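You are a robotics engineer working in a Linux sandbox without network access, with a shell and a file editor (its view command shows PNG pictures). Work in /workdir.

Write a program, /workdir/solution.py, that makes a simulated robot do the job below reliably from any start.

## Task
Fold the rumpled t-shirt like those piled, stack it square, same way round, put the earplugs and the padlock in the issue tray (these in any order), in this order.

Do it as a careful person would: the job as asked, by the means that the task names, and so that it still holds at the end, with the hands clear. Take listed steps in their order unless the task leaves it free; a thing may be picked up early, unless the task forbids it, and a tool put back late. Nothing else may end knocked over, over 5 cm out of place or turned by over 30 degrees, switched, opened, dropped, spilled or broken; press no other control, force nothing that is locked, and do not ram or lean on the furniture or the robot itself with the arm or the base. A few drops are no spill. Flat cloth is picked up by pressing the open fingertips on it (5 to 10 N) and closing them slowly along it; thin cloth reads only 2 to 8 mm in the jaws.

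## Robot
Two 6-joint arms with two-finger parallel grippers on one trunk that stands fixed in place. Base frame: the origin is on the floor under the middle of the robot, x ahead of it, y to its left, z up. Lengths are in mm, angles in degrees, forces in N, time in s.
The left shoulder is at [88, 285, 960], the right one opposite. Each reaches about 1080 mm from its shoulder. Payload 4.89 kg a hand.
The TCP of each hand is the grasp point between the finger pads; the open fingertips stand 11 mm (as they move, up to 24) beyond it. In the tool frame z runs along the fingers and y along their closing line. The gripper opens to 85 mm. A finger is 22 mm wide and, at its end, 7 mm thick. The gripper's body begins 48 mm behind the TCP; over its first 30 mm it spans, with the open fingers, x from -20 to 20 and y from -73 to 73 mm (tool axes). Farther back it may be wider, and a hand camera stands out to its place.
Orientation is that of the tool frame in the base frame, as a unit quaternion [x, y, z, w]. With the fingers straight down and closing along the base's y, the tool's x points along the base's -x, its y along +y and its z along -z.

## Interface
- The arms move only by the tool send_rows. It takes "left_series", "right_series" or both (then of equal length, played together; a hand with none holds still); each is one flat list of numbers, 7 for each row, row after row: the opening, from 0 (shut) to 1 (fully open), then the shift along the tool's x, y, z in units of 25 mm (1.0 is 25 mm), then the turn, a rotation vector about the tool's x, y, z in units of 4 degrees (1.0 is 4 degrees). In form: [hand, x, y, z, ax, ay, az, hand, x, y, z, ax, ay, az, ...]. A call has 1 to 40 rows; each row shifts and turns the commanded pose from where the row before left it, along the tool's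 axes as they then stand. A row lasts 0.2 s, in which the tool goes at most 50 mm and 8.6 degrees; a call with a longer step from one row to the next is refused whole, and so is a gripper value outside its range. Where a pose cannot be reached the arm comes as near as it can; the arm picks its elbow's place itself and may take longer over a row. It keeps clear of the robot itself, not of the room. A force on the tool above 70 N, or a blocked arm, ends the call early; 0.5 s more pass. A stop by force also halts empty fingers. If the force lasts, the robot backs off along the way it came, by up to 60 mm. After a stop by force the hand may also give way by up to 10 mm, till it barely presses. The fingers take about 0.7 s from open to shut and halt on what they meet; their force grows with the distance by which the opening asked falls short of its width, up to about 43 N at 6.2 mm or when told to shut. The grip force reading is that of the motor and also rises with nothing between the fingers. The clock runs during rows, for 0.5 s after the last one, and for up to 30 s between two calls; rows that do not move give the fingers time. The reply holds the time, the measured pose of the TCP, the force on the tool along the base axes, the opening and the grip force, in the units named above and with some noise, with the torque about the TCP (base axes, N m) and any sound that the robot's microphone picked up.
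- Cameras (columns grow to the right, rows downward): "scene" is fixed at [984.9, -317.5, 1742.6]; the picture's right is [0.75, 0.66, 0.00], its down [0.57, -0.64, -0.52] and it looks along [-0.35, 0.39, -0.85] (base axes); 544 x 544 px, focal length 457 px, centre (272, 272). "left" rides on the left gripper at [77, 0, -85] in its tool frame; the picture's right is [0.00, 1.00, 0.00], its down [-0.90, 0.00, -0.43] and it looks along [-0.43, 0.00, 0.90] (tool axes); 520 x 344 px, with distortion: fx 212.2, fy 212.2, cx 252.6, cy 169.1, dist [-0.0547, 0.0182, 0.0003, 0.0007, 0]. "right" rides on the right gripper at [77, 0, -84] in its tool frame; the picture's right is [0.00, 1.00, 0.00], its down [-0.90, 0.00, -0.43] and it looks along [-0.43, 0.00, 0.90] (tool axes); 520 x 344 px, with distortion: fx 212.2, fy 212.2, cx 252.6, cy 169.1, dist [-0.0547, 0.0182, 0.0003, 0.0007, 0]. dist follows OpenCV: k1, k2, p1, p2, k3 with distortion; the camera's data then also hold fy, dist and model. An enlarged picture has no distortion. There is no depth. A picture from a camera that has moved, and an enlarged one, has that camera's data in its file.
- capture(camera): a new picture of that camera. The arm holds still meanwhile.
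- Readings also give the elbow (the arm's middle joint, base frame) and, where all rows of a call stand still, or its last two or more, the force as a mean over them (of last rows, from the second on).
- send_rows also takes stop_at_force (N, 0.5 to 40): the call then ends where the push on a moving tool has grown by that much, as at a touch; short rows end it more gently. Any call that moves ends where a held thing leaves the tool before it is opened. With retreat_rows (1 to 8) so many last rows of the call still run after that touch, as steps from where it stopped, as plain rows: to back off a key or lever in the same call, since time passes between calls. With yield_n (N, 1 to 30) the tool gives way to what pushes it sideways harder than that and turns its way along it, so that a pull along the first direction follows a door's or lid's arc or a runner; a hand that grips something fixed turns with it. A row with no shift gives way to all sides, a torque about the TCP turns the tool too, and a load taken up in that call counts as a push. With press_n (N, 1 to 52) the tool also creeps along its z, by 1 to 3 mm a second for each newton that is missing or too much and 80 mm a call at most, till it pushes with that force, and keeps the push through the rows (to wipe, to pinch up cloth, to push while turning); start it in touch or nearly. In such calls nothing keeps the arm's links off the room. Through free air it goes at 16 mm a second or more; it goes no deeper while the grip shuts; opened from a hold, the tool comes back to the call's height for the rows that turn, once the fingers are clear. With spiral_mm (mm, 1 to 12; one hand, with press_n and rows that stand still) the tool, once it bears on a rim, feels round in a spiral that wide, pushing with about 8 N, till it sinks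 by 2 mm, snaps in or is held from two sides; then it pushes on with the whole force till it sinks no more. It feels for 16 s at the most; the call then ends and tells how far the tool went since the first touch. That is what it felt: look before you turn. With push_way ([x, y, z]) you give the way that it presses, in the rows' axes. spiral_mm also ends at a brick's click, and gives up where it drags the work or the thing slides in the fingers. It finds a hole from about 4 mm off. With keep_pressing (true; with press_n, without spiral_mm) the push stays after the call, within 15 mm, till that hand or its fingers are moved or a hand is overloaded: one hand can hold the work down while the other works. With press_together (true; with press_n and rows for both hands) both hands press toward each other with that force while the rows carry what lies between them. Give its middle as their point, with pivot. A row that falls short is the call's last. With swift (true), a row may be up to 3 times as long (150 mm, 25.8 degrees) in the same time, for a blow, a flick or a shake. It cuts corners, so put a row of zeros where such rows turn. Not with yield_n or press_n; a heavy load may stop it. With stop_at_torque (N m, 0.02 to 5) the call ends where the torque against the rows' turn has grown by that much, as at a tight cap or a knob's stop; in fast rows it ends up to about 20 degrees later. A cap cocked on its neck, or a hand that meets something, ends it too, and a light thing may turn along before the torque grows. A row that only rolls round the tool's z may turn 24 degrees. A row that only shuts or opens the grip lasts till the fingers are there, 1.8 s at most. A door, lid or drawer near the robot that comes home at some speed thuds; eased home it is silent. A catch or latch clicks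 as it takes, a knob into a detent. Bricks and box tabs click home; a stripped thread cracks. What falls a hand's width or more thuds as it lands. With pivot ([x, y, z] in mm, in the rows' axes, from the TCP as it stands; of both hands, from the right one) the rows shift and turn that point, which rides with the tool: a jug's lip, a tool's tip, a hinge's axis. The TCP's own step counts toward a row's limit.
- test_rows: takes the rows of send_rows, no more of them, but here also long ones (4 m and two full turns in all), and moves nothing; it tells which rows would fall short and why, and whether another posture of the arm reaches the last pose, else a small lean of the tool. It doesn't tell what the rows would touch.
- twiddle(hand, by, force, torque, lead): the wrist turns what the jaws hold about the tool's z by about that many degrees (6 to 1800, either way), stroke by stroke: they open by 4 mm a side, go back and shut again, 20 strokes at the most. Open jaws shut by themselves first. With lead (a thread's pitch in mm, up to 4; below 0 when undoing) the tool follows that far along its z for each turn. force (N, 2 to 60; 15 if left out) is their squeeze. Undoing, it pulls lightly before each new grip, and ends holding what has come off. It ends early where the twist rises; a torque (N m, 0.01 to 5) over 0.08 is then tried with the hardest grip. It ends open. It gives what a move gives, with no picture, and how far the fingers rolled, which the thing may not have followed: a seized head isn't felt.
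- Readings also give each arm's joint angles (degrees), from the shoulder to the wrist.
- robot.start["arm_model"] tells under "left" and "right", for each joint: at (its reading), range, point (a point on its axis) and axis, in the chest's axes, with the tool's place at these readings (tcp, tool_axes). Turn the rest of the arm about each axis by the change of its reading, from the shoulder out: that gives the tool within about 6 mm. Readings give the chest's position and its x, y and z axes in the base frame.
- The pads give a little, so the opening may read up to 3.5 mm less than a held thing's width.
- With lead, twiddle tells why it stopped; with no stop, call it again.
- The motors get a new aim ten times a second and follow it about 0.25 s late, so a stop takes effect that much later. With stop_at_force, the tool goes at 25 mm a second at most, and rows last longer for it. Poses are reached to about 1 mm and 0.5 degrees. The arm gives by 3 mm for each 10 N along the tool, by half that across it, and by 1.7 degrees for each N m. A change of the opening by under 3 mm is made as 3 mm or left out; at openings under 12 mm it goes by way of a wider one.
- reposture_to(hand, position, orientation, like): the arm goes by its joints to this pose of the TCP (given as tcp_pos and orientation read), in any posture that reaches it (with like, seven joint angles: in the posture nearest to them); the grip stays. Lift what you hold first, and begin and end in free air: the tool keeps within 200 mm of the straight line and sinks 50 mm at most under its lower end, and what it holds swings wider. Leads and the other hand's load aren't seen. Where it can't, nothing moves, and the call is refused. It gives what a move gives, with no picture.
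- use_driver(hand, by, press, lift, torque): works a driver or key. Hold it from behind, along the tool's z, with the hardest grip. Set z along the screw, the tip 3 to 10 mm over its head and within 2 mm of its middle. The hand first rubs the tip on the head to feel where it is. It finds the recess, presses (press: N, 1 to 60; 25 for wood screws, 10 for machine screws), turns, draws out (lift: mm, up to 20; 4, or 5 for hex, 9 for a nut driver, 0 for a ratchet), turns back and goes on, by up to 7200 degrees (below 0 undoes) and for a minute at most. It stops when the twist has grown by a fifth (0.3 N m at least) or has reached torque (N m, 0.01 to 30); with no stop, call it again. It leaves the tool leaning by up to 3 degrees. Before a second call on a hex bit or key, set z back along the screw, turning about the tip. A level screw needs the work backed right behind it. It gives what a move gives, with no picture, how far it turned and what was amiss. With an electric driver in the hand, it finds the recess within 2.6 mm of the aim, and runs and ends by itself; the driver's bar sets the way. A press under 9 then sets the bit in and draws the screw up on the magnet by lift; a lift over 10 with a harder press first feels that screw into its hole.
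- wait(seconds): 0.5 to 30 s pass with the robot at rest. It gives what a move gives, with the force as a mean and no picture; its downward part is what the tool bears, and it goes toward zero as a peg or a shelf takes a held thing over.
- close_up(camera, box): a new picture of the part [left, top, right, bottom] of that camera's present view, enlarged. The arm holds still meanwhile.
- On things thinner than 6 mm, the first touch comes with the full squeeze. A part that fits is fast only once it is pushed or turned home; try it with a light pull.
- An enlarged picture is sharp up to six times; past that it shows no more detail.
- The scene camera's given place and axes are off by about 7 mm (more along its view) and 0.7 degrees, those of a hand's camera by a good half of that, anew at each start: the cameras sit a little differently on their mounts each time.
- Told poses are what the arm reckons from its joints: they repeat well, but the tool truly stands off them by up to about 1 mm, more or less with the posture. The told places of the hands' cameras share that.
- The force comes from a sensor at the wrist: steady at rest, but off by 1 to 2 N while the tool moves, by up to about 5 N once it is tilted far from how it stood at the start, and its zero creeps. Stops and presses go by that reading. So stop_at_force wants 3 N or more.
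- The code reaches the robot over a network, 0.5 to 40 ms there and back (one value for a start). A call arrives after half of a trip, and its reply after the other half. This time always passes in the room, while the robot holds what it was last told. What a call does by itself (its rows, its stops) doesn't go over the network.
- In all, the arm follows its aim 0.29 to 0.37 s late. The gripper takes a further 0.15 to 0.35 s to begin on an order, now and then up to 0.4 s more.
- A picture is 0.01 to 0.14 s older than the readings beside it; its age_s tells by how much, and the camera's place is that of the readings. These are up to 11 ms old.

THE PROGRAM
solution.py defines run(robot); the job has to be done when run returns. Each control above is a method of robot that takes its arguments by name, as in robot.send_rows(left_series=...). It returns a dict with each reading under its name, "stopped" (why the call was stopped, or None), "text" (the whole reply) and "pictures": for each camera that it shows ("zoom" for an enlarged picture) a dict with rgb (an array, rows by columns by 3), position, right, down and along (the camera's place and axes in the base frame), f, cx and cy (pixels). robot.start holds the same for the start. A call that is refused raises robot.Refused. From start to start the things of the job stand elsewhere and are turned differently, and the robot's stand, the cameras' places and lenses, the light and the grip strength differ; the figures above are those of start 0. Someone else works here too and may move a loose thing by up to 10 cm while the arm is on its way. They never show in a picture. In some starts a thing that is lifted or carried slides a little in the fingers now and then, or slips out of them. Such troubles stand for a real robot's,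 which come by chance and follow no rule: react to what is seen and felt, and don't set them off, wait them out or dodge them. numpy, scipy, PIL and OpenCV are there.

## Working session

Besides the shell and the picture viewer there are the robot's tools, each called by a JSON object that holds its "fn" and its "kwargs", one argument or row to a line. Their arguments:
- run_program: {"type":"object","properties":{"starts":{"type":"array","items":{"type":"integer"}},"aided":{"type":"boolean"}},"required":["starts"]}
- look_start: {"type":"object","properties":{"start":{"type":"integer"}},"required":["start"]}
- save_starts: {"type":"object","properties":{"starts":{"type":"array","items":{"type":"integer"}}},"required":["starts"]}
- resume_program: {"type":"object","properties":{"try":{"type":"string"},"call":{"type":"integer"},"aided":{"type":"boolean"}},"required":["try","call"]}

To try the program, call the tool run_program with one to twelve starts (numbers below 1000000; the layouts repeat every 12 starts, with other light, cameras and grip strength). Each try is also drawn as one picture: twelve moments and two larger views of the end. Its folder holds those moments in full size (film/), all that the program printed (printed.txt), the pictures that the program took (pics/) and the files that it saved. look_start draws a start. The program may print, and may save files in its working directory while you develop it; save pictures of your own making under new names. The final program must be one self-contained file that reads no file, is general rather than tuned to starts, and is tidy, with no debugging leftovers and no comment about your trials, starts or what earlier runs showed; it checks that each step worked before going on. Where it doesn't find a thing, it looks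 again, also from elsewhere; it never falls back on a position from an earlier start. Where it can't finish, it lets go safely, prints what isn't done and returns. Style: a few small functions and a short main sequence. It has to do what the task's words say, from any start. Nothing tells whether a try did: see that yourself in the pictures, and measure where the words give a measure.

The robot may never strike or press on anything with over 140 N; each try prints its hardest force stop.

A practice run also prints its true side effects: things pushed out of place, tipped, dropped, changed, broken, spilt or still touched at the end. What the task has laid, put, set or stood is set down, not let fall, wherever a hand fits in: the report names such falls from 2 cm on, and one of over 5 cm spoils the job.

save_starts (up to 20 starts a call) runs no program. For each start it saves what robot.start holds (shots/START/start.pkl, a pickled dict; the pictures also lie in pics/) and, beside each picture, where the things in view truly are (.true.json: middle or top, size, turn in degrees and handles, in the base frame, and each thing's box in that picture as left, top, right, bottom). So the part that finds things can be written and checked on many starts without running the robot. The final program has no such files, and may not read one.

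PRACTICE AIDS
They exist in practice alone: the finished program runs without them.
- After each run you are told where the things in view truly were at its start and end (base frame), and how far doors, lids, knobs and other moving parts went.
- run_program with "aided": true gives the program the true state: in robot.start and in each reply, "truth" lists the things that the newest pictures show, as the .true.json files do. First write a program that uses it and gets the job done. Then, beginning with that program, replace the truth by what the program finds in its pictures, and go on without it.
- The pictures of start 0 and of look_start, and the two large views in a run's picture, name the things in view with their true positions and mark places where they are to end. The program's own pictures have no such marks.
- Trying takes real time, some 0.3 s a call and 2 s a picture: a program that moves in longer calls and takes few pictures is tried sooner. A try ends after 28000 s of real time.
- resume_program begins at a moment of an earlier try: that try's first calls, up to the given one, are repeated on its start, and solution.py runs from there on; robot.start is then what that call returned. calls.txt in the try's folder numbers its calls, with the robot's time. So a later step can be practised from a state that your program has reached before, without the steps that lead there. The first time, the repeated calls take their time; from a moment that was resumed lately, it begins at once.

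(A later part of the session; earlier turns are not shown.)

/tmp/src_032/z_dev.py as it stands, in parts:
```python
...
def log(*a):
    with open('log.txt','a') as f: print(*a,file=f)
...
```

View /workdir/pics/t.png

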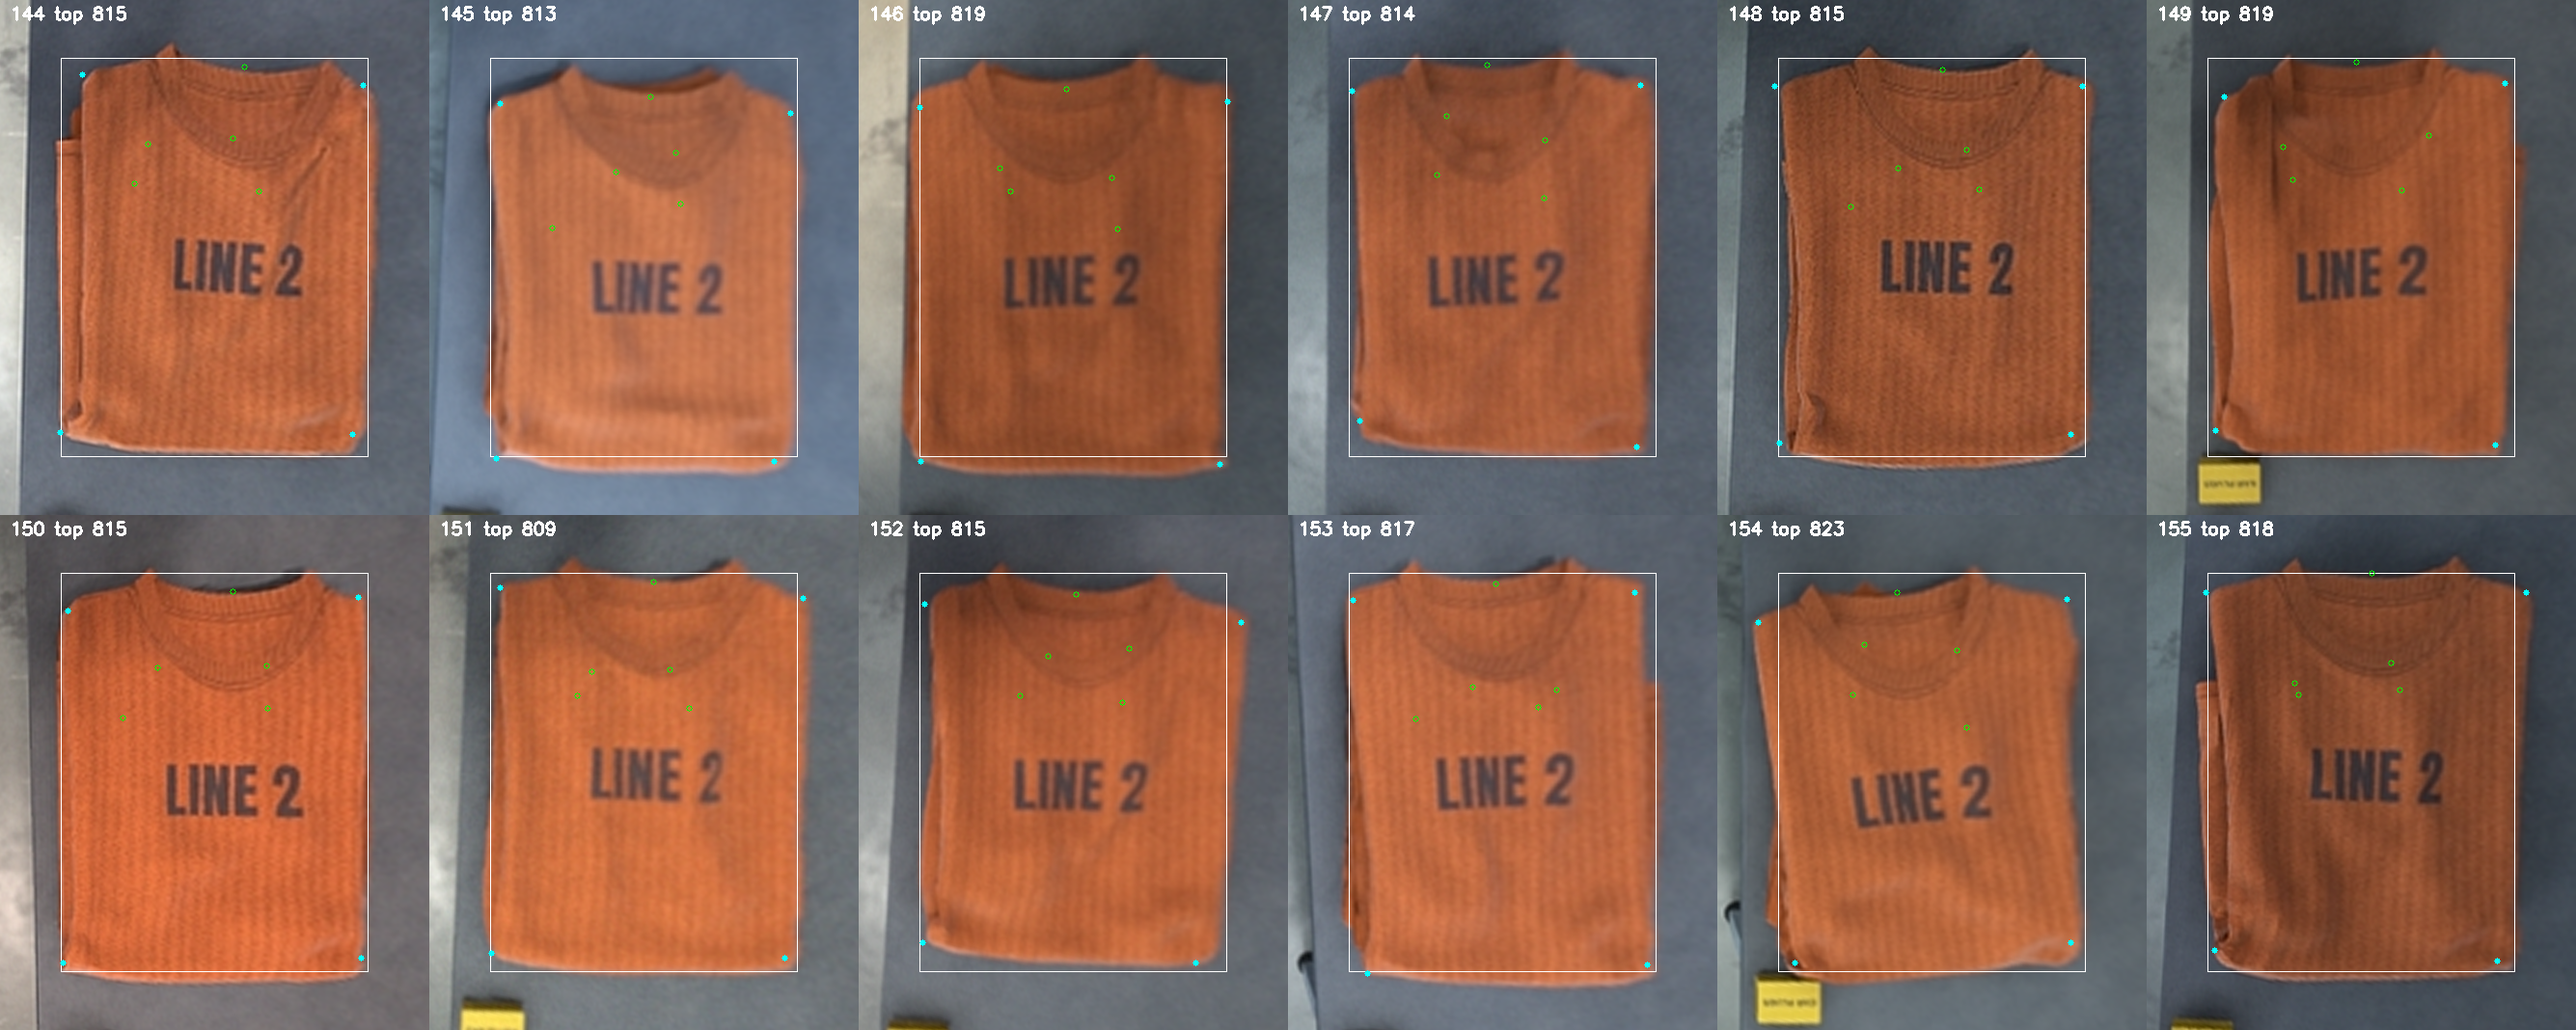

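```bash
cd /workdir && cat > dev/rot.py <<'E'
import sys,glob,re,os,numpy as np
nums=lambda t:[float(v) for v in re.findall(r'-?\d+\.?\d*',t)]
R=[]
for run in sys.argv[1:]:
  for d in sorted(glob.glob(f'/workdir/runs/{run}_*'),key=lambda p:int(re.findall(r'\d+',p)[-1])):
    L=open(d+'/log.txt').read().split('\n'); g=lambda k:next((nums(l.split(k,1)[1]) for l in L if k in l),None)
    A,B,P,T=g('packet own'),g('stacked own'),g(' packet ('),g('stacked pile [')
    if not B: continue
    a,b=np.reshape(A[:15],(5,3))[:,:2],np.reshape(B[:15],(5,3))[:,:2]
    k=next(i for i,l in enumerate(L) if '== (stack)' in l); e=next(i for i,l in enumerate(L) if ' slid |' in l)
    t=[nums(l.split('|',1)[1]) for l in L[k:e] if ' touch |' in l]; s=[nums(l.split('|',1)[1]) for l in L[k:e] if ' shut |' in l]; z=nums(L[e].split('|',1)[1])
    u=np.array([np.cos(np.radians(P[2])),np.sin(np.radians(P[2]))]); v=np.array([u[1],-u[0]])
    C=np.reshape(A[17:29],(4,3))[:,:2]-P[:2]; f=C[np.argsort(C@u)[:2]]; f=f[np.argsort(f@v)]@u+P[3]/2
    move=(b-a); hand=(np.array(z[:2])+z[8:10]-np.array(s[-1][:2])-s[-1][8:10])/2
    lat=(move@v).mean(); al=(move@u).mean()
    Cb=np.reshape(B[17:29],(4,3))[:,:2]-T[:2]; ub=np.array([-np.sin(np.radians(T[3])),np.cos(np.radians(T[3]))]); vb=np.array([ub[1],-ub[0]])
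    fb=Cb[np.argsort(Cb@ub)[:2]]; fb=fb[np.argsort(fb@vb)]; tb=Cb[np.argsort(Cb@ub)[2:]]
    print(os.path.basename(d)[9:],f'lat {lat-hand@v:4.0f} along {al-hand@u:4.0f} | fold near/far {f[0]:4.0f} {f[1]:4.0f} | touch z {t[0][2]:.0f} {t[0][10]:.0f} shut z {s[0][2]:.0f} {s[0][10]:.0f} w {s[0][6]} {s[0][14]} end w {z[6]} {z[14]} n{len(t)} | top {np.mean(tb@vb):4.0f} fold {np.mean(fb@vb):3.0f} ends {fb[0]@ub:.0f} {fb[1]@ub:.0f} pileyaw {T[3]+90-P[2]:.1f}')
    R.append((lat-hand@v,al-hand@u,f[1]-f[0],f.mean(),s[0][6]-s[0][14],z[6]-z[14],t[0][2]-t[0][10],np.mean(tb@vb),np.mean(fb@ub)))
R=np.array(R); print('mean',R.mean(0).round(1),'sd',R.std(0).round(1)); print(np.corrcoef(R.T)[[0,1,7,8]].round(2))
E
python3 dev/rot.py 027 028 032
```

```text
120 lat   -4 along   97 | fold near/far   16   10 | touch z 778 776 shut z 778 774 w 5.6 3.2 end w 5.2 3.2 n1 | top  -15 fold  -5 ends -177 -171 pileyaw 1.0
121 lat   10 along   99 | fold near/far    4    6 | touch z 778 777 shut z 777 774 w 4.9 5.6 end w 3.6 4.9 n1 | top   -9 fold  -5 ends -164 -170 pileyaw -0.4
122 lat    5 along   99 | fold near/far    9    1 | touch z 777 779 shut z 774 775 w 6.5 7.9 end w 4.0 6.5 n1 | top   14 fold -10 ends -167 -183 pileyaw 1.5
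123 lat   -6 along   97 | fold near/far   11   25 | touch z 777 774 shut z 774 770 w 4.3 1.9 end w 4.3 1.9 n1 | top   -1 fold  -3 ends -169 -152 pileyaw -0.6
124 lat   13 along   98 | fold near/far    7   10 | touch z 777 778 shut z 774 774 w 2.3 4.0 end w 2.0 4.0 n1 | top    8 fold   8 ends -173 -168 pileyaw 0.3
125 lat   -1 along  104 | fold near/far   10   11 | touch z 778 776 shut z 774 774 w 6.9 3.3 end w 6.0 2.4 n1 | top   -4 fold  -4 ends -170 -171 pileyaw 1.5
126 lat  -11 along   80 | fold near/far    6    8 | touch z 778 774 shut z 774 772 w 5.7 3.6 end w 5.2 3.6 n1 | top    4 fold  -3 ends -171 -167 pileyaw 2.1
127 lat    6 along   93 | fold near/far   13   11 | touch z 778 772 shut z 775 773 w 4.6 6.8 end w 4.6 6.8 n1 | top   16 fold  -5 ends -160 -187 pileyaw 1.8
128 lat    7 along  106 | fold near/far    2    5 | touch z 778 776 shut z 777 773 w 6.0 4.0 end w 3.1 3.6 n1 | top    2 fold   1 ends -168 -180 pileyaw 1.5
129 lat    8 along   88 | fold near/far   14    6 | touch z 776 774 shut z 774 775 w 3.1 6.3 end w 3.1 6.1 n1 | top    5 fold   3 ends -173 -176 pileyaw -0.4
130 lat   -8 along   94 | fold near/far    1    6 | touch z 773 774 shut z 771 773 w 6.7 4.4 end w 4.8 3.1 n1 | top  -23 fold   7 ends -187 -163 pileyaw -0.6
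131 lat    3 along   89 | fold near/far   -5   -1 | touch z 774 772 shut z 773 772 w 6.4 6.0 end w 4.8 4.8 n1 | top   -7 fold   4 ends -187 -167 pileyaw -2.5
132 lat   -6 along  104 | fold near/far    8    6 | touch z 780 780 shut z 777 773 w 4.5 3.2 end w 4.5 3.2 n1 | top   -7 fold  -4 ends -166 -172 pileyaw 0.6
133 lat   -3 along   94 | fold near/far   12   -0 | touch z 779 778 shut z 774 774 w 5.5 4.4 end w 4.4 4.0 n1 | top  -16 fold  -2 ends -172 -172 pileyaw 0.8
134 lat    4 along  102 | fold near/far    9   -2 | touch z 780 778 shut z 776 778 w 4.0 7.2 end w 4.0 6.8 n1 | top   17 fold  -3 ends -172 -183 pileyaw 1.9
135 lat    0 along  103 | fold near/far    5    6 | touch z 778 777 shut z 774 772 w 2.9 3.9 end w 2.9 3.1 n1 | top  -12 fold   7 ends -168 -158 pileyaw 0.0
136 lat    4 along  102 | fold near/far    4   -5 | touch z 780 778 shut z 776 778 w 5.6 6.5 end w 3.6 4.4 n1 | top   -9 fold  -7 ends -166 -182 pileyaw 0.7
137 lat    8 along  100 | fold near/far    8    3 | touch z 777 778 shut z 775 778 w 4.5 7.3 end w 3.5 7.3 n1 | top    5 fold -12 ends -156 -173 pileyaw 1.5
138 lat    4 along   85 | fold near/far    2    2 | touch z 776 775 shut z 772 774 w 6.5 6.5 end w 5.2 5.9 n1 | top    8 fold  -4 ends -169 -182 pileyaw 1.2
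139 lat    2 along   83 | fold near/far    3    6 | touch z 776 775 shut z 773 774 w 7.1 7.7 end w 5.3 4.8 n1 | top   20 fold  -3 ends -166 -169 pileyaw 1.2
140 lat   -2 along   82 | fold near/far   17    5 | touch z 774 773 shut z 771 771 w 4.1 7.2 end w 3.5 5.2 n1 | top    2 fold  -1 ends -161 -169 pileyaw -0.2
142 lat    6 along   86 | fold near/far   22    7 | touch z 777 775 shut z 773 774 w 3.2 7.0 end w 3.2 4.8 n1 | top   14 fold  -1 ends -172 -175 pileyaw 0.0
144 lat    8 along   93 | fold near/far    9   11 | touch z 776 775 shut z 773 773 w 3.9 3.9 end w 3.9 3.9 n1 | top    8 fold  -7 ends -164 -165 pileyaw 0.8
145 lat   -2 along   99 | fold near/far    3    2 | touch z 779 777 shut z 777 777 w 4.5 7.5 end w 3.9 7.2 n1 | top    2 fold  -7 ends -188 -191 pileyaw 1.0
146 lat    8 along   80 | fold near/far   -2    8 | touch z 775 773 shut z 773 773 w 6.6 6.6 end w 5.2 4.9 n1 | top    1 fold  -3 ends -191 -193 pileyaw 1.5
147 lat   14 along  109 | fold near/far   10    4 | touch z 781 775 shut z 776 773 w 2.4 3.1 end w 2.0 3.1 n1 | top   -6 fold  -4 ends -153 -177 pileyaw 0.9
148 lat   -3 along   87 | fold near/far   18   -3 | touch z 777 777 shut z 776 775 w 8.0 8.0 end w 6.4 5.2 n1 | top   -3 fold  -6 ends -173 -166 pileyaw -0.1
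149 lat   11 along   92 | fold near/far   15    6 | touch z 775 776 shut z 773 774 w 1.9 3.5 end w 1.9 3.5 n1 | top    3 fold  -6 ends -162 -175 pileyaw 0.8
150 lat    7 along   84 | fold near/far    6   12 | touch z 775 775 shut z 774 773 w 3.6 4.4 end w 3.6 4.0 n1 | top   -1 fold  -2 ends -178 -174 pileyaw 1.3
151 lat    8 along   84 | fold near/far    3    6 | touch z 775 775 shut z 773 774 w 7.2 5.3 end w 4.8 5.3 n1 | top    7 fold  -5 ends -169 -174 pileyaw 1.3
152 lat   11 along  101 | fold near/far    8    5 | touch z 778 777 shut z 774 775 w 2.8 4.0 end w 2.8 3.7 n1 | top    9 fold -13 ends -159 -178 pileyaw 1.0
153 lat    9 along   88 | fold near/far    4   -4 | touch z 779 778 shut z 775 774 w 4.1 7.1 end w 3.7 6.5 n1 | top   -8 fold   5 ends -188 -180 pileyaw -1.8
154 lat  -15 along  112 | fold near/far   14   23 | touch z 778 780 shut z 776 777 w 2.5 0.9 end w 2.5 1.9 n2 | top  -18 fold   1 ends -178 -159 pileyaw -0.1
155 lat    2 along   89 | fold near/far   14   10 | touch z 776 778 shut z 771 774 w 4.4 3.6 end w 4.4 3.6 n1 | top    5 fold  -5 ends -166 -176 pileyaw 0.6
mean [   2.9   94.2   -2.1    7.1   -0.4   -0.5    1.1    0.4 -172.1] sd [ 6.8  8.6  7.5  4.8  2.   1.7  1.9 10.3  6.7]
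[[ 1.   -0.05 -0.17 -0.3  -0.51 -0.59  0.12  0.44 -0.1 ]
 [-0.05  1.    0.05  0.13  0.14 -0.01 -0.01 -0.32  0.26]
 [ 0.44 -0.32 -0.13  0.02 -0.47 -0.43  0.12  1.   -0.01]
 [-0.1   0.26 -0.01  0.48  0.2   0.25 -0.05 -0.01  1.  ]]
```

```bash
cd /workdir && ls src && wc -l src/* && cat build.sh && cat src/a_geo.py src/b_see.py
```

```text
a_geo.py
b_see.py
c_move.py
d_things.py
e_shirt.py
z_dev.py
   97 src/a_geo.py
  153 src/b_see.py
  175 src/c_move.py
  209 src/d_things.py
  240 src/e_shirt.py
   63 src/z_dev.py
  937 total
#!/bin/bash
cd /workdir; for f in src/a_geo.py src/b_see.py src/c_move.py src/d_things.py src/e_shirt.py; do python3 -c "import sys;print(open('$f').read().strip()+'\n\n')"; done > /tmp/body.py
if [ "$1" = final ]; then grep -v '#dev$' /tmp/body.py | python3 -c "import sys;print(sys.stdin.read().strip())" > solution.py; else cat /tmp/body.py $1 src/z_dev.py > solution.py; fi
python3 -m py_compile solution.py && wc -l solution.py
"""Fold a rumpled t-shirt, stack it on the pile, and put the earplugs and the padlock in the tray."""
import re
from contextlib import suppress
from typing import NamedTuple

import cv2
import numpy as np
from scipy import ndimage
from scipy.spatial.transform import Rotation as Rot

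HANDS = ("left", "right")
SIDES = {"left": 1, "right": -1}
TABLE = 740.0  # height of the table top
TABLE_LENGTH = 1400
TIP = 22  # from the TCP to the tips of the shut fingers
DOWN = Rot.from_quat([0, 1, 0, 0])


class Failed(Exception):
    """A step could not be done."""


def expect(what, value, low, high):
    if not low <= value <= high:
        raise Failed(f"{what} is {value:.0f} mm, not {low:.0f} to {high:.0f}")


# ---------------------------------------------------------------- geometry

def vec(*parts):
    return np.hstack(parts).astype(float)


def size(v):
    return float(np.linalg.norm(v))


def way(degrees):
    return vec(np.cos(np.radians(degrees)), np.sin(np.radians(degrees)))


def angle(v):
    return float(np.degrees(np.arctan2(v[1], v[0])))


def wrap(degrees, period=180):
    return (degrees + period / 2) % period - period / 2


class Box(NamedTuple):
    """A rectangle on the table; its length lies along yaw."""
    centre: np.ndarray
    yaw: float
    length: float
    width: float

    def at(self, along, across=0.0):
        return self.centre + along * way(self.yaw) + across * way(self.yaw + 90)

    def corners(self):
        return np.array([self.at(a * self.length / 2, b * self.width / 2) for a in (-1, 1) for b in (-1, 1)])

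    def local(self, points):
        return (points - self.centre) @ np.array([way(self.yaw), way(self.yaw + 90)]).T


def tilting(tilt, toward):
    return Rot.from_rotvec(np.radians(np.array(tilt))[..., None] * vec(way(toward - 90), 0))


def aim(yaw=0.0, tilt=0.0, toward=None):
    """Fingers down and closing across yaw, their tips tilted toward a direction."""
    return tilting(tilt, yaw if toward is None else toward) * Rot.from_euler("z", yaw, degrees=True) * DOWN


def arm_root(hand):
    return vec(60, 420 if hand == "left" else -420, 960)


def heading(hand, point):
    return angle(point[:2] - arm_root(hand)[:2])


def leaned(hand, point, turn, toward=None):
    """The turn, tilted just as far as the arm needs to reach the point."""
    turns = tilting(np.arange(86.0), heading(hand, point) if toward is None else toward) * turn
    fingers = turns.apply([0, 0, 1])
    wrist = point - 242 * fingers - arm_root(hand)
    swing = np.arctan2(wrist[:, 1], wrist[:, 0])
    swing += np.sign(arm_root(hand)[1]) * np.arcsin(134 / np.hypot(wrist[:, 0], wrist[:, 1]))
    normal = np.stack([-np.sin(swing), np.cos(swing), 0 * swing], 1)
    link = np.cross(fingers, normal)
    wrist -= 100 * link / np.linalg.norm(link, axis=1, keepdims=True)
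    stretch = np.sqrt((wrist ** 2).sum(1) - (wrist * normal).sum(1) ** 2)
    return turns[int(np.argmin(np.maximum(stretch, 795)))]


# ---------------------------------------------------------------- seeing

CELL = 2
GRID = np.stack(np.meshgrid(np.arange(440, 1400, CELL), np.arange(-900, 960, CELL), indexing="ij"), -1).astype(float)
X, Y = GRID[..., 0], GRID[..., 1]


def balanced(rgb):
    """The colours without the camera's cast: what is nearly grey becomes grey."""
    rgb = rgb.astype(np.float32) + 1
    red, blue = rgb[..., 0], rgb[..., 2]
    greys = rgb[(red < 1.3 * blue) & (blue < 1.8 * red) & (red > 40) & (rgb.max(2) < 245)]
    return rgb / np.median(greys / greys.mean(1, keepdims=True), axis=0) if len(greys) > 500 else rgb


def top_view(picture, z):
    """The picture laid onto the level plane at height z; zero where it does not see."""
    rays = np.dstack([GRID, np.full_like(X, z)]) - picture["position"]
    depth = np.maximum(rays @ picture["along"], 1)
    x, y = rays @ picture["right"] / depth, rays @ picture["down"] / depth
    if picture.get("dist") is not None:
        k1, k2, p1, p2, k3 = picture["dist"]
        r2 = np.minimum(x * x + y * y, 4)
        k = 1 + k1 * r2 + k2 * r2 ** 2 + k3 * r2 ** 3
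        x, y = x * k + 2 * p1 * x * y + p2 * (r2 + 2 * x * x), y * k + p1 * (r2 + 2 * y * y) + 2 * p2 * x * y
    column = picture["cx"] - 0.5 + picture["f"] * x
    row = picture["cy"] - 0.5 + picture.get("fy", picture["f"]) * y
    return cv2.remap(balanced(picture["rgb"]), column.astype(np.float32), row.astype(np.float32), cv2.INTER_LINEAR)


def mosaic(pictures, z):
    """One top view in which each place is taken from the camera nearest to it."""
    views = np.array([top_view(p, z) for p in pictures], np.float32)
    nearest = np.argmin([abs(Y - p["position"][1]) for p in pictures], axis=0)
    return cv2.GaussianBlur(np.take_along_axis(views, nearest[None, ..., None], 0)[0], (0, 0), 0.8)


def coloured(view, colour):
    red, green, blue = np.moveaxis(view, 2, 0)
    if colour == "blue":
        return (blue - red > 0.3 * blue + 4) & (blue - green > 0.15 * blue)
    low, high, least = {"red": (-0.4, 0.19, 0.16), "orange": (0.2, 0.52, 0.42), "yellow": (0.6, 1.15, 0.3)}[colour]
    warmth = red - blue
    return (warmth > least * red + 6) & (green - blue > low * warmth) & (green - blue < high * warmth)


def blobs(mask, least):
    """The patches of the mask that cover at least so many mm2, largest first."""
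    labels, _ = ndimage.label(ndimage.binary_opening(mask, iterations=2))
    areas = np.bincount(labels.ravel())[1:] * CELL ** 2
    return [ndimage.binary_fill_holes(labels == i + 1) for i in np.argsort(-areas) if areas[i] >= least]


def box_of(mask, near=0.0):
    """The least rectangle round the mask, with the yaw of its longer side taken close to near."""
    centre, (a, b), yaw = cv2.minAreaRect(GRID[mask].astype(np.float32))
    return Box(vec(centre), near + wrap(yaw + 90 * (b > a) - near), max(a, b) + CELL, min(a, b) + CELL)


def spanning(mask, box):
    """The box, its two ends moved to those of the mask."""
    low, high = np.percentile(box.local(GRID[mask])[:, 0], (0.3, 99.7))
    return box._replace(centre=box.at((low + high) / 2), length=high - low + 2 * CELL)


def strip_of(mask):
    """The rectangle of folded cloth that lies lengthwise to the left, judged by its long sides."""
    columns = np.flatnonzero(mask.any(0) & (Y[0] > Y[mask].min() + 40) & (Y[0] < Y[mask].max() - 70))
    near, far = np.array([X[mask[:, j], j][[0, -1]] for j in columns]).T
    slope, middle = np.polyfit(Y[0, columns], (near + far) / 2, 1)
    return spanning(mask, Box(vec(middle, 0), angle((slope, 1)), 0, np.median(far - near) + CELL))


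def long_axis(mask):
    """The mask's middle and the direction, to the left, in which it is longest."""
    axis = np.linalg.eigh(np.cov(GRID[mask].T))[1][:, 1]
    return Box(GRID[mask].mean(0), angle(axis) % 180, 0, 0)


def step_strength(pictures, axis, region):
    """For each place along an axis, how clear a straight step between greys crosses the region there."""
    view = mosaic(pictures, TABLE)
    grey = (view.min(2) > 0) & (view.max(2) < 1.45 * view.min(2))
    region = region & ndimage.binary_erosion(grey, iterations=8)
    slope = ndimage.gaussian_filter(np.gradient(np.log(view + 10), axis=axis), (1 + 4 * axis, 5 - 4 * axis, 0))
    strength = (np.sqrt(np.linalg.norm(slope, axis=2)) * region).sum(1 - axis) / np.maximum(region.sum(1 - axis), 60)
    return np.maximum(strength - ndimage.percentile_filter(strength, 35, 25), 0)


def find_table(pictures, scene, pile):
    """The x of the table's front edge and the y of its right end, which lie just beyond the pile."""
    xs, ys, (near, right) = X[:, 0], Y[0], pile.corners().min(0)
    roughly = ndimage.maximum_filter(step_strength([scene], 0, abs(Y) < 550), 21)
    front = xs[np.argmax(step_strength(pictures, 0, abs(Y) < 550) * roughly * (xs < near))]
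    steps = ndimage.gaussian_filter1d(np.sqrt(step_strength(pictures, 1, (X > front + 10) & (X < front + 330))), 3)
    apart = TABLE_LENGTH // CELL
    return float(front), float(ys[np.argmax((steps[:-apart] + steps[apart:]) * (abs(ys[:-apart] - right + 100) < 70))])


def find_pile(pictures, last=None, region=True, z=TABLE + 24):
    """The pile's outline, its yaw toward the collar: the squarest patch of cloth, or that nearest its last place."""
    patches = blobs(coloured(mosaic(pictures, z), "orange") & region, 60000)
    boxes = [box_of(patch, last.yaw if last else 0) for patch in patches]
    fills = [patch.sum() * CELL ** 2 / (box.length * box.width) for patch, box in zip(patches, boxes)]
    boxes = [(size(box.centre - last.centre) if last else -fill, box) for box, fill in zip(boxes, fills) if fill > 0.78]
    return min(boxes, key=lambda pair: pair[0])[1] if boxes else None


def find_tray(pictures):
    patches = blobs(coloured(mosaic(pictures, TABLE + 30), "blue") & (X < 1200), 12000)
    return next((box for box in map(box_of, patches) if 170 < box.length < 250 and 120 < box.width < 200), None)


def find_item(pictures, colour, region):
    """The outline of the thing of that colour, its length toward the padlock's shackle."""
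    view = mosaic(pictures, TABLE + 20)
    for cloth in blobs(coloured(view, "orange"), 20000):
        region = region & ~cloth
    patches = blobs(ndimage.binary_closing(coloured(view, colour), iterations=2) & region, 500)
    box = next((box for box in map(box_of, patches) if box.length < 90 and box.width > 17), None)
    if box is None or colour != "red":
        return box
    grey = np.log(mosaic(pictures, TABLE + 11).mean(2) + 10)
    bare = (view.min(2) > 0) & ~ndimage.binary_dilation(view[..., 0] > 1.4 * view[..., 2], iterations=3)
    busy = np.hypot(*np.gradient(grey)) * bare

    def shackle(turn):
        along, across = np.moveaxis(box._replace(yaw=box.yaw + turn).local(GRID), 2, 0)
        return np.percentile(busy[(along > 26) & (along < 54) & (abs(across) < 17)], 60)

    return box._replace(yaw=box.yaw + max((0, 90, 180, 270), key=shackle))


def ends(mask, point, direction):
    """The two ends of the longest stretch of a line that lies in the mask."""
    steps = np.arange(-900.0, 900.0)
    cells = (point + steps[:, None] * direction - GRID[0, 0]) / CELL
    labels, count = ndimage.label(ndimage.binary_closing(ndimage.map_coordinates(mask, cells.T, order=0), np.ones(25)))
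    if not count:
        raise Failed("the shirt is not where it was laid")
    steps = steps[labels == 1 + np.argmax(np.bincount(labels)[1:])]
    return point + steps[0] * direction, point + steps[-1] * direction


def far_edge(mask, low, high):
    """A point on the mask's far edge between two y, and the edge's direction to the left."""
    points = np.array([(X[mask[:, j], j].max() + 1, Y[0, j]) for j in np.flatnonzero(mask.any(0)) if low < Y[0, j] < high])
    if len(points) < 60:
        raise Failed("the shirt shows no straight edge")
    dx, dy, x, y = cv2.fitLine(points.astype(np.float32), cv2.DIST_WELSCH, 5, 0.01, 0.01).ravel()
    return vec(x, y), vec(dx, dy) * np.sign(dy)
```

```bash
cd /workdir && cat src/c_move.py
```

```text
# ---------------------------------------------------------------- moving

class Pose(NamedTuple):
    """What is left out stays as it is."""
    point: np.ndarray = None
    turn: Rot = None
    opening: float = None


def between(a, b, share):
    turn = a.turn * Rot.from_rotvec((a.turn.inv() * b.turn).as_rotvec() * share)
    return Pose(a.point + (b.point - a.point) * share, turn, a.opening + (b.opening - a.opening) * share)


def resampled(paths, step):
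    """The hands' paths cut into rows of at most step mm, in time with each other."""
    rows = {hand: path[:1] for hand, path in paths.items()}
    for leg in zip(*(zip(path, path[1:]) for path in paths.values())):
        count = max(max(size(b.point - a.point) / step, np.degrees((a.turn.inv() * b.turn).magnitude()) / 8.4, 1) for a, b in leg)
        count = int(np.ceil(count - 1e-6))
        for hand, (a, b) in zip(paths, leg):
            rows[hand] += [between(a, b, i / count) for i in range(1, count + 1)]
    return rows


def smoothed(path, span):
    path = path[:1] * (span - 1) + path + path[-1:] * (span - 1)
    windows = (zip(*path[i:i + span]) for i in range(len(path) - span + 1))
    return [Pose(np.mean(points, 0), Rot.concatenate(turns).mean(), openings[-1]) for points, turns, openings in windows]


class Arms:
    """Moves the hands through poses in the base frame."""

    def __init__(self, robot):
        self.robot, self.reply = robot, robot.start
        self.pose = {hand: Pose(opening=min(1.0, self.width(hand) / 85)) for hand in HANDS}
        self.wanted = {}  # each hand's turn before it was leaned for reach
        self.sync(HANDS)

    def width(self, hand):
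        return self.reply[hand + "_gripper_width"]

    def at(self, hand):
        return self.pose[hand].point

    def tip(self, hand):
        return self.at(hand) + self.pose[hand].turn.apply([0, 0, TIP])

    def sync(self, hands):
        for hand in hands:
            self.wanted[hand] = Rot.from_quat(self.reply[hand + "_orientation"])
            self.pose[hand] = Pose(vec(self.reply[hand + "_tcp_pos"]), self.wanted[hand], self.pose[hand].opening)

    def play(self, paths, **options):
        """Sends the poses as rows; tells whether a touch that was asked for ended them."""
        carrying = any(not any(pose.opening for pose in [self.pose[hand], *path]) for hand, path in paths.items())
        for first in range(0, max(map(len, paths.values())), 40):
            series = {}
            for hand, path in paths.items():
                rows = []
                for pose in path[first:first + 40]:
                    back = self.pose[hand].turn.inv()
                    rows += [pose.opening, *back.apply(pose.point - self.at(hand)) / 25, *(back * pose.turn).as_rotvec(degrees=True) / 4]
                    self.pose[hand] = pose
                series[hand + "_series"] = [float(number) for number in rows]
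            self.reply = self.robot.send_rows(**series, **options)
            note_reply(self.reply, options)  #dev
            stopped = self.reply["stopped"]
            short = max(size(self.at(hand) - self.reply[hand + "_tcp_pos"]) for hand in paths) > 18
            if stopped or short or "press_n" in options:
                self.sync(paths)
            if stopped and "left the tool" in stopped and not carrying:
                done = first + int(re.search(r"row (\d+)", stopped)[1]) - 1
                rest = resampled({hand: [self.pose[hand]] + path[done:] for hand, path in paths.items()}, 49)
                return self.play(rest, **options)  # the fingers only came off something they rested on
            if stopped and "stop_at_force" in options:
                return True
            if stopped or (short and "press_n" not in options):
                raise Failed(stopped or "a pose is out of reach")
        return False

    def go(self, step=48, smooth=1, tips=False, **options):
        """Takes left= and right=, a pose or a list of them, of the TCP or else the fingertips; step is the mm to a row."""
        paths, offset = {}, vec(0, 0, TIP * tips)
        for hand in [hand for hand in HANDS if hand in options]:
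            goals = options.pop(hand)
            path = [Pose(self.tip(hand) if tips else self.at(hand), self.wanted[hand], self.pose[hand].opening)]
            for goal in goals if isinstance(goals, list) else [goals]:
                path.append(Pose(*(old if new is None else new for old, new in zip(path[-1], goal))))
            paths[hand], self.wanted[hand] = path, path[-1].turn
        for hand, path in resampled(paths, step).items():
            rows = [row._replace(turn=leaned(hand, row.point + offset, row.turn)) for row in smoothed(path, smooth)[1:]]
            paths[hand] = [self.pose[hand]] + [row._replace(point=row.point - row.turn.apply(offset)) for row in rows]
        return self.play({hand: path[1:] for hand, path in resampled(paths, 49).items()}, **options)

    def shift(self, step=48, **options):
        """Like go, but left= and right= are shifts from where the hands are."""
        return self.go(step, **{key: Pose(self.at(key) + value) if key in HANDS else value for key, value in options.items()})

    def lower(self, hand, z, force=4):
        """Lowers the hand to z; tells whether it touched something on the way."""
        return self.go(5, stop_at_force=force, **{hand: Pose(vec(self.at(hand)[:2], z))})

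    def release(self, hands=HANDS, opening=0.4, rise=70):
        self.go(**{hand: Pose(opening=opening) for hand in hands})
        self.shift(25, **{hand: vec(0, 0, rise) for hand in hands})

    def capture(self, hand):
        reply = self.robot.capture(camera=hand)
        note_reply(reply)  #dev
        return reply["pictures"][hand]

    def look(self, left=330, right=-330):
        """Pictures of the table from above, taken at these y."""
        places = {"left": left, "right": right}
        clear = {hand: np.maximum(self.at(hand), (0, least, TABLE + 150)) for hand, least in zip(HANDS, (-150, -900))}
        self.go(**{hand: [Pose(clear[hand]), Pose(vec(690, y, TABLE + 515), aim(0, 5), 1)] for hand, y in places.items()})
        self.sync(HANDS)
        return [self.capture(hand) for hand in HANDS]

    def search(self, find, what, left=330, right=-330):
        """Looks, from other places too, until find gives something."""
        for aside in (0, 120, -120):
            found = find(self.look(left + aside, right + aside))
            if found is not None:
                return found
        raise Failed(f"{what} cannot be seen")

    def pinch(self, spots, opening=0.5, slide=(0, 0), above=24, again=3, least=1.7, inward=0, tries=2):
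        """Presses the open fingertips on the cloth and shuts them; spots gives each hand a place, a yaw and a tilt."""
        turns = {hand: leaned(hand, vec(place, TABLE + above + TIP), aim(yaw, tilt), yaw) for hand, (place, yaw, tilt) in spots.items()}
        self.go(tips=True, **{hand: [Pose(vec(place, TABLE + z), turns[hand], opening) for z in (110, above)] for hand, (place, *_) in spots.items()})
        for hand in spots:
            self.lower(hand, TABLE + 8)
        note(self, "touch")  #dev
        shares = [(1 / 3, opening), (2 / 3, opening), (1, opening)] * bool(np.any(slide)) + [(1, 0)]
        self.play({hand: [Pose(self.at(hand) + share * vec(slide, 0), self.pose[hand].turn, wide) for share, wide in shares]
                   for hand in spots}, press_n=7)
        note(self, "shut")  #dev
        for _ in range(again):  # fingers that halted early on the cloth shut fully the next time
            slack = [hand for hand in spots if self.reply[hand + "_gripper_force"] < 13]
            if slack:
                self.play({hand: [self.pose[hand]._replace(opening=wide) for wide in (0.12, 0)] for hand in slack})
                note(self, "again")  #dev
        thin = {hand: (self.tip(hand)[:2] - SIDES[hand] * inward * way(yaw), yaw, tilt)
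                for hand, (_, yaw, tilt) in spots.items() if self.width(hand) < least}
        if thin and tries:  # the fingers missed the lower layers
            self.release(thin, opening + 0.15, 20)
            self.pinch(thin, opening + 0.15, above=above, again=again, least=least, inward=inward, tries=tries - 1)
        self.check_hold(spots)

    def drag(self, places, shift, top, force):
        """Presses the open fingertips on what lies at that height and draws it along."""
        self.go(**{hand: [Pose(vec(place, top + 120), aim(), 1), Pose(vec(place, top + 35))] for hand, place in places.items()})
        if not all(self.lower(hand, top - 10) for hand in places):
            raise Failed("there is nothing under the fingers")
        count = int(size(shift) / 16) + 1
        self.play({hand: [self.pose[hand]._replace(point=self.at(hand) + vec(shift, 0) * max(i, 0) / count) for i in range(-2, count + 1)]
                   for hand in places}, press_n=force)
        note(self, "dragged")  #dev

    def check_hold(self, hands=HANDS, least=1.0):
        for hand in hands:
            if self.width(hand) < least:
                raise Failed(f"the {hand} hand holds nothing")

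    def stretch(self, most=44):
        """Pulls the cloth between the hands taut, each hand going so far at most; returns its length."""
        out = self.at("left") - self.at("right")
        out /= size(out)
        self.shift(4, left=most * out, right=-most * out, stop_at_force=4)
        note(self, "taut")  #dev
        self.check_hold()
        return size(self.at("left") - self.at("right"))
```

```bash
cd /workdir && cat src/d_things.py
```

```text
# ---------------------------------------------------------------- the rigid things

ITEMS = {"earplugs": "yellow", "padlock": "red"}
PILE_HEIGHT = 39
SIDE_GRIP = 28  # from the pile's middle toward its lower end


def tried(times, step, bench, *arguments):
    """Does the step again where it fails, letting go in between."""
    for left in reversed(range(times)):
        try:
            return step(bench, *arguments)
        except Failed as trouble:
            note(bench.arms, f"FAILED {step.__name__}: {trouble}")  #dev
            let_go(bench)
            if not left:
                raise


def let_go(bench):
    """Sets what the hands hold down on the table, opens them and lifts them clear."""
    arms = bench.arms
    holding = [hand for hand in HANDS if not arms.pose[hand].opening and arms.width(hand) > 1]
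    with suppress(Failed):
        if any(arms.at(hand)[0] < bench.front or arms.at(hand)[2] > TABLE + 160 for hand in holding):
            inward = vec(max(0, bench.front + 200 - min(arms.at(hand)[0] for hand in holding)), 0)
            arms.go(30, **{hand: [Pose(vec(arms.at(hand)[:2] + inward, z)) for z in (max(arms.at(hand)[2], TABLE + 90), TABLE + 90)]
                           for hand in holding})
        for hand in holding:
            arms.lower(hand, TABLE + 30)
    arms.go(**{hand: Pose(opening=min(1, max(arms.pose[hand].opening, arms.width(hand) / 85 + 0.2, 0.4))) for hand in HANDS})
    arms.go(25, **{hand: Pose(vec(arms.at(hand)[:2], max(arms.at(hand)[2], TABLE + 120))) for hand in HANDS})


class Bench:
    """The table, where the pile and the tray belong, and where the work is done."""

    def __init__(self, arms):
        self.arms = arms
        self.pile = self.pile_home = arms.search(find_pile, "the pile")
        self.front, self.end = find_table(arms.look(), arms.robot.start["pictures"]["scene"], self.pile)
        self.tray = self.tray_home = arms.search(find_tray, "the tray", 470)
        self.hem = float(np.clip(self.end + 520, -190, -160))  # y at which the shirt's hem is first laid
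        self.folded = None  # outline of the shirt once both sides are folded in
        self.stacked = False
        self.top = (X > self.front - 10) & (X < 1300) & (Y > self.end - 130) & (Y < self.end + TABLE_LENGTH + 30)

    def see_tray(self):
        self.tray = self.arms.search(find_tray, "the tray", np.clip(self.tray.centre[1], 10, 560))
        return self.tray

    def item(self, name):
        return self.arms.search(lambda pictures: find_item(pictures, ITEMS[name], self.top), "the " + name)

    def see_pile(self, region=True):
        y, z = min(self.pile.centre[1], -60), TABLE + (50 if self.stacked else 24)
        self.pile = self.arms.search(lambda pictures: find_pile(pictures, self.pile, region & self.top, z), "the pile", 380, y)
        note(self.arms, f"pile {self.pile}")  #dev
        return self.pile

    def shirt(self, z=TABLE + 4, left=380, right=-160):
        """The mask of the cloth on the table that is not the pile."""
        along, across = np.moveaxis(abs(self.pile.local(GRID)), 2, 0)
        free = self.top & (X > self.front + 4) & ((along > self.pile.length / 2 + 20) | (across > self.pile.width / 2 + 14))
        return self.arms.search(lambda pictures: next(iter(blobs(coloured(mosaic(pictures, z), "orange") & free, 30000)), None),
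                                "the shirt", left, right)


def slide_tray(bench, goal, near=18):
    """Takes the tray by its left wall and slides it to the goal."""
    arms = bench.arms
    for _ in range(3):
        tray = bench.see_tray()
        note(arms, f"tray {tray} goal {goal}")  #dev
        if size(tray.centre - goal.centre) < near and abs(tray.yaw - goal.yaw) < near / 2:
            return tray
        wall = min(tray.width, bench.tray_home.width) / 2 - 5
        arms.go(left=[Pose(vec(tray.at(0, wall), TABLE + 150), aim(tray.yaw), 0.45), Pose(vec(tray.at(0, wall), TABLE + 68))])
        if not arms.lower("left", TABLE + 37):
            arms.go(left=Pose(opening=0))
            note(arms, "tray gripped")  #dev
            arms.go(28, 3, left=Pose(vec(goal.at(0, wall), TABLE + 38), aim(goal.yaw)))
            bench.tray = goal
        arms.release(["left"], 0.35)
    raise Failed("the tray does not go to its place")


def move_item(bench, name, goal, yaw, floor=TABLE):
    """Carries the item low over the table and sets it down with its length along yaw."""
    arms, item = bench.arms, bench.item(name)
    for height in (190, 130, 130, 130):
        turn = 60 + wrap(item.yaw - 60)
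        arms.go(right=Pose(vec(item.centre, TABLE + height), aim(turn), 0.75))
        seen = find_item([arms.capture("right")], ITEMS[name], bench.top)
        note(arms, f"{name} {item} seen {seen}")  #dev
        settled = seen is not None and height < 190 and size(seen.centre - item.centre) < 8 and abs(wrap(seen.yaw - item.yaw)) < 15
        item = seen or bench.item(name)
        if settled:
            break
    turn += wrap(item.yaw - turn)
    arms.go(right=[Pose(vec(item.centre, TABLE + 100), aim(turn), 0.75), Pose(vec(item.centre, TABLE + 50))])
    if arms.lower("right", TABLE + 27, 6):
        raise Failed(f"the fingers met something at the {name}")
    arms.go(right=Pose(opening=0))
    note(arms, "gripped")  #dev
    arms.check_hold(["right"], 15)
    arms.go(36, 2, right=[Pose(vec(item.centre, TABLE + 72)), Pose(vec(goal, TABLE + 72), aim(yaw))])
    arms.check_hold(["right"], 15)
    arms.lower("right", floor + 26)
    note(arms, "set down")  #dev
    arms.release(["right"], arms.width("right") / 85 + 0.18)


def park_items(bench):
    """Sets the items by the front edge at the right, clear of the shirt and of the pile's ways."""
    names = sorted(ITEMS, key=lambda name: bench.item(name).centre[1])
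    for name, y in zip(names, (0, 74)):
        item, goal = bench.item(name), vec(bench.front + 38, max(bench.end + 44, -555) + y)
        if size(item.centre - goal) > 22 or abs(wrap(item.yaw, 90)) > 20:
            tried(4, move_item, bench, name, goal, 0)


def drag_pile(bench, goal):
    """Presses on the pile and drags it, without turning it, until its middle is at the goal."""
    arms = bench.arms
    for _ in range(3):
        pile = bench.see_pile()
        shift = goal - pile.centre
        if size(shift) < 18:
            return
        arms.drag({"right": pile.at(min(-30, 930 - pile.centre[0]))}, shift, TABLE + PILE_HEIGHT, 10)
        bench.pile = pile._replace(centre=goal)
    raise Failed("the pile does not follow")


def turn_pile(bench, goal, force, tilt=0):
    """Holds the pile between the hands by its long sides and slides it to the goal, a Box."""
    arms, pile, half = bench.arms, bench.pile, bench.pile_home.width / 2

    def beside(box, hand, across, z=33):
        ducking = (22 + tilt / 2) * max(0, way(box.yaw)[1]) ** 2 * (hand == "left")  # keeps the left wrist from under the right arm
        point = vec(box.at(-SIDE_GRIP, SIDES[hand] * across), TABLE + z)
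        turn = tilting(ducking, -90) * aim(box.yaw - 90, tilt, box.yaw - 90 * SIDES[hand])
        return Pose(point, leaned(hand, point, turn), 0.3)

    arms.go(**{hand: [beside(pile, hand, half + 45, z) for z in (150, 90)] for hand in HANDS})
    if arms.go(5, stop_at_force=5, **{hand: beside(pile, hand, half + 45) for hand in HANDS}):
        raise Failed("the fingers met something beside the pile")
    arms.go(20, **{hand: beside(pile, hand, half + 15) for hand in HANDS})
    arms.play({hand: [arms.pose[hand]] * 12 for hand in HANDS}, press_n=force, press_together=True)
    note(arms, "squeezed")  #dev
    held = size(arms.at("left") - arms.at("right")) / 2
    if abs(held - half - 5) > 20:
        raise Failed("the pile is not between the hands")
    start = (arms.at("left") + arms.at("right"))[:2] / 2 + SIDE_GRIP * way(pile.yaw)
    path = [Box(start + (share, share ** 3) * (goal.centre - start), pile.yaw + share * (goal.yaw - pile.yaw), 0, 0)
            for share in (1 - np.cos(np.linspace(0, np.pi, 35)[1:])) / 2]
    rows = resampled({hand: [arms.pose[hand]] + [beside(box, hand, held) for box in path] for hand in HANDS}, 49)
    arms.play({hand: rows[hand][1:] for hand in HANDS}, press_n=force, press_together=True)
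    note(arms, "turned")  #dev
    bench.pile = pile._replace(centre=goal.centre, yaw=goal.yaw)
    arms.go(30, **{hand: [beside(goal, hand, held + out, z) for out, z in ((14, 35), (28, 120))] for hand in HANDS})


def push_pile(bench, goal):
    """Pushes the pile by its sides, first across and then along, until its middle is at the goal."""
    arms, home = bench.arms, bench.pile_home
    for _ in range(8):
        seen = bench.see_pile()
        pile = seen._replace(centre=seen.at(8))  # the raised fold of the top shirt draws the outline toward it
        along, across = pile.local(goal)
        truth('back', 'shirt', 'pile', 'pile0')  #dev
        if abs(across) > 20 or along < -30:
            normal, depth, margin = pile.yaw + np.copysign(90, across), seen.width, seen.width - home.width
            distance = np.clip(abs(across), 60 * (along < -30), 180)
        elif along > 25:
            normal, depth, margin, distance = pile.yaw, seen.length, seen.length - home.length, along
        else:
            return
        slant = np.clip(wrap(angle(goal - pile.centre) - normal, 360), -20, 20)
        toward = way(normal + slant) / np.cos(np.radians(slant))
        start, stroke = pile.centre - (depth / 2 + 34) * toward, (distance + 23 + margin / 2) * toward
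        turn = leaned("right", vec(start + stroke, TABLE + 20), leaned("right", vec(start, TABLE + 20), aim(normal, 10)))
        arms.go(right=[Pose(vec(start, TABLE + z), turn, 0.7) for z in (150, 85)])
        if arms.lower("right", TABLE + 10) and arms.tip("right")[2] < TABLE + 34:  # the fingertips found the bare table
            arms.shift(right=vec(0, 0, 4))
            arms.shift(14, right=vec(stroke, 0))
            note(arms, "pushed")  #dev
            arms.shift(right=vec(-15 * toward, 0))
            bench.pile = pile._replace(centre=pile.centre + distance * toward)
    raise Failed("the pile does not go back to its place")


def fill_tray(bench):
    """Brings the tray within the right hand's reach and sets both items in it."""
    if not bench.stacked:
        raise Failed("the shirt lies in the tray's way")
    near = vec(bench.front + 120, max(10, bench.pile.corners()[:, 1].max() + 105))
    slide_tray(bench, bench.tray_home._replace(centre=near, yaw=0), 35)
    for name, along in zip(ITEMS, (45, -45)):
        for _ in range(4):
            tray = bench.see_tray()
            if (abs(tray.local(bench.item(name).centre)) < (tray.length / 2 - 15, tray.width / 2 - 15)).all():
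                break
            tried(4, move_item, bench, name, tray.at(along), tray.yaw + 90, TABLE + 4)
        else:
            raise Failed(f"the {name} did not stay in the tray")
```

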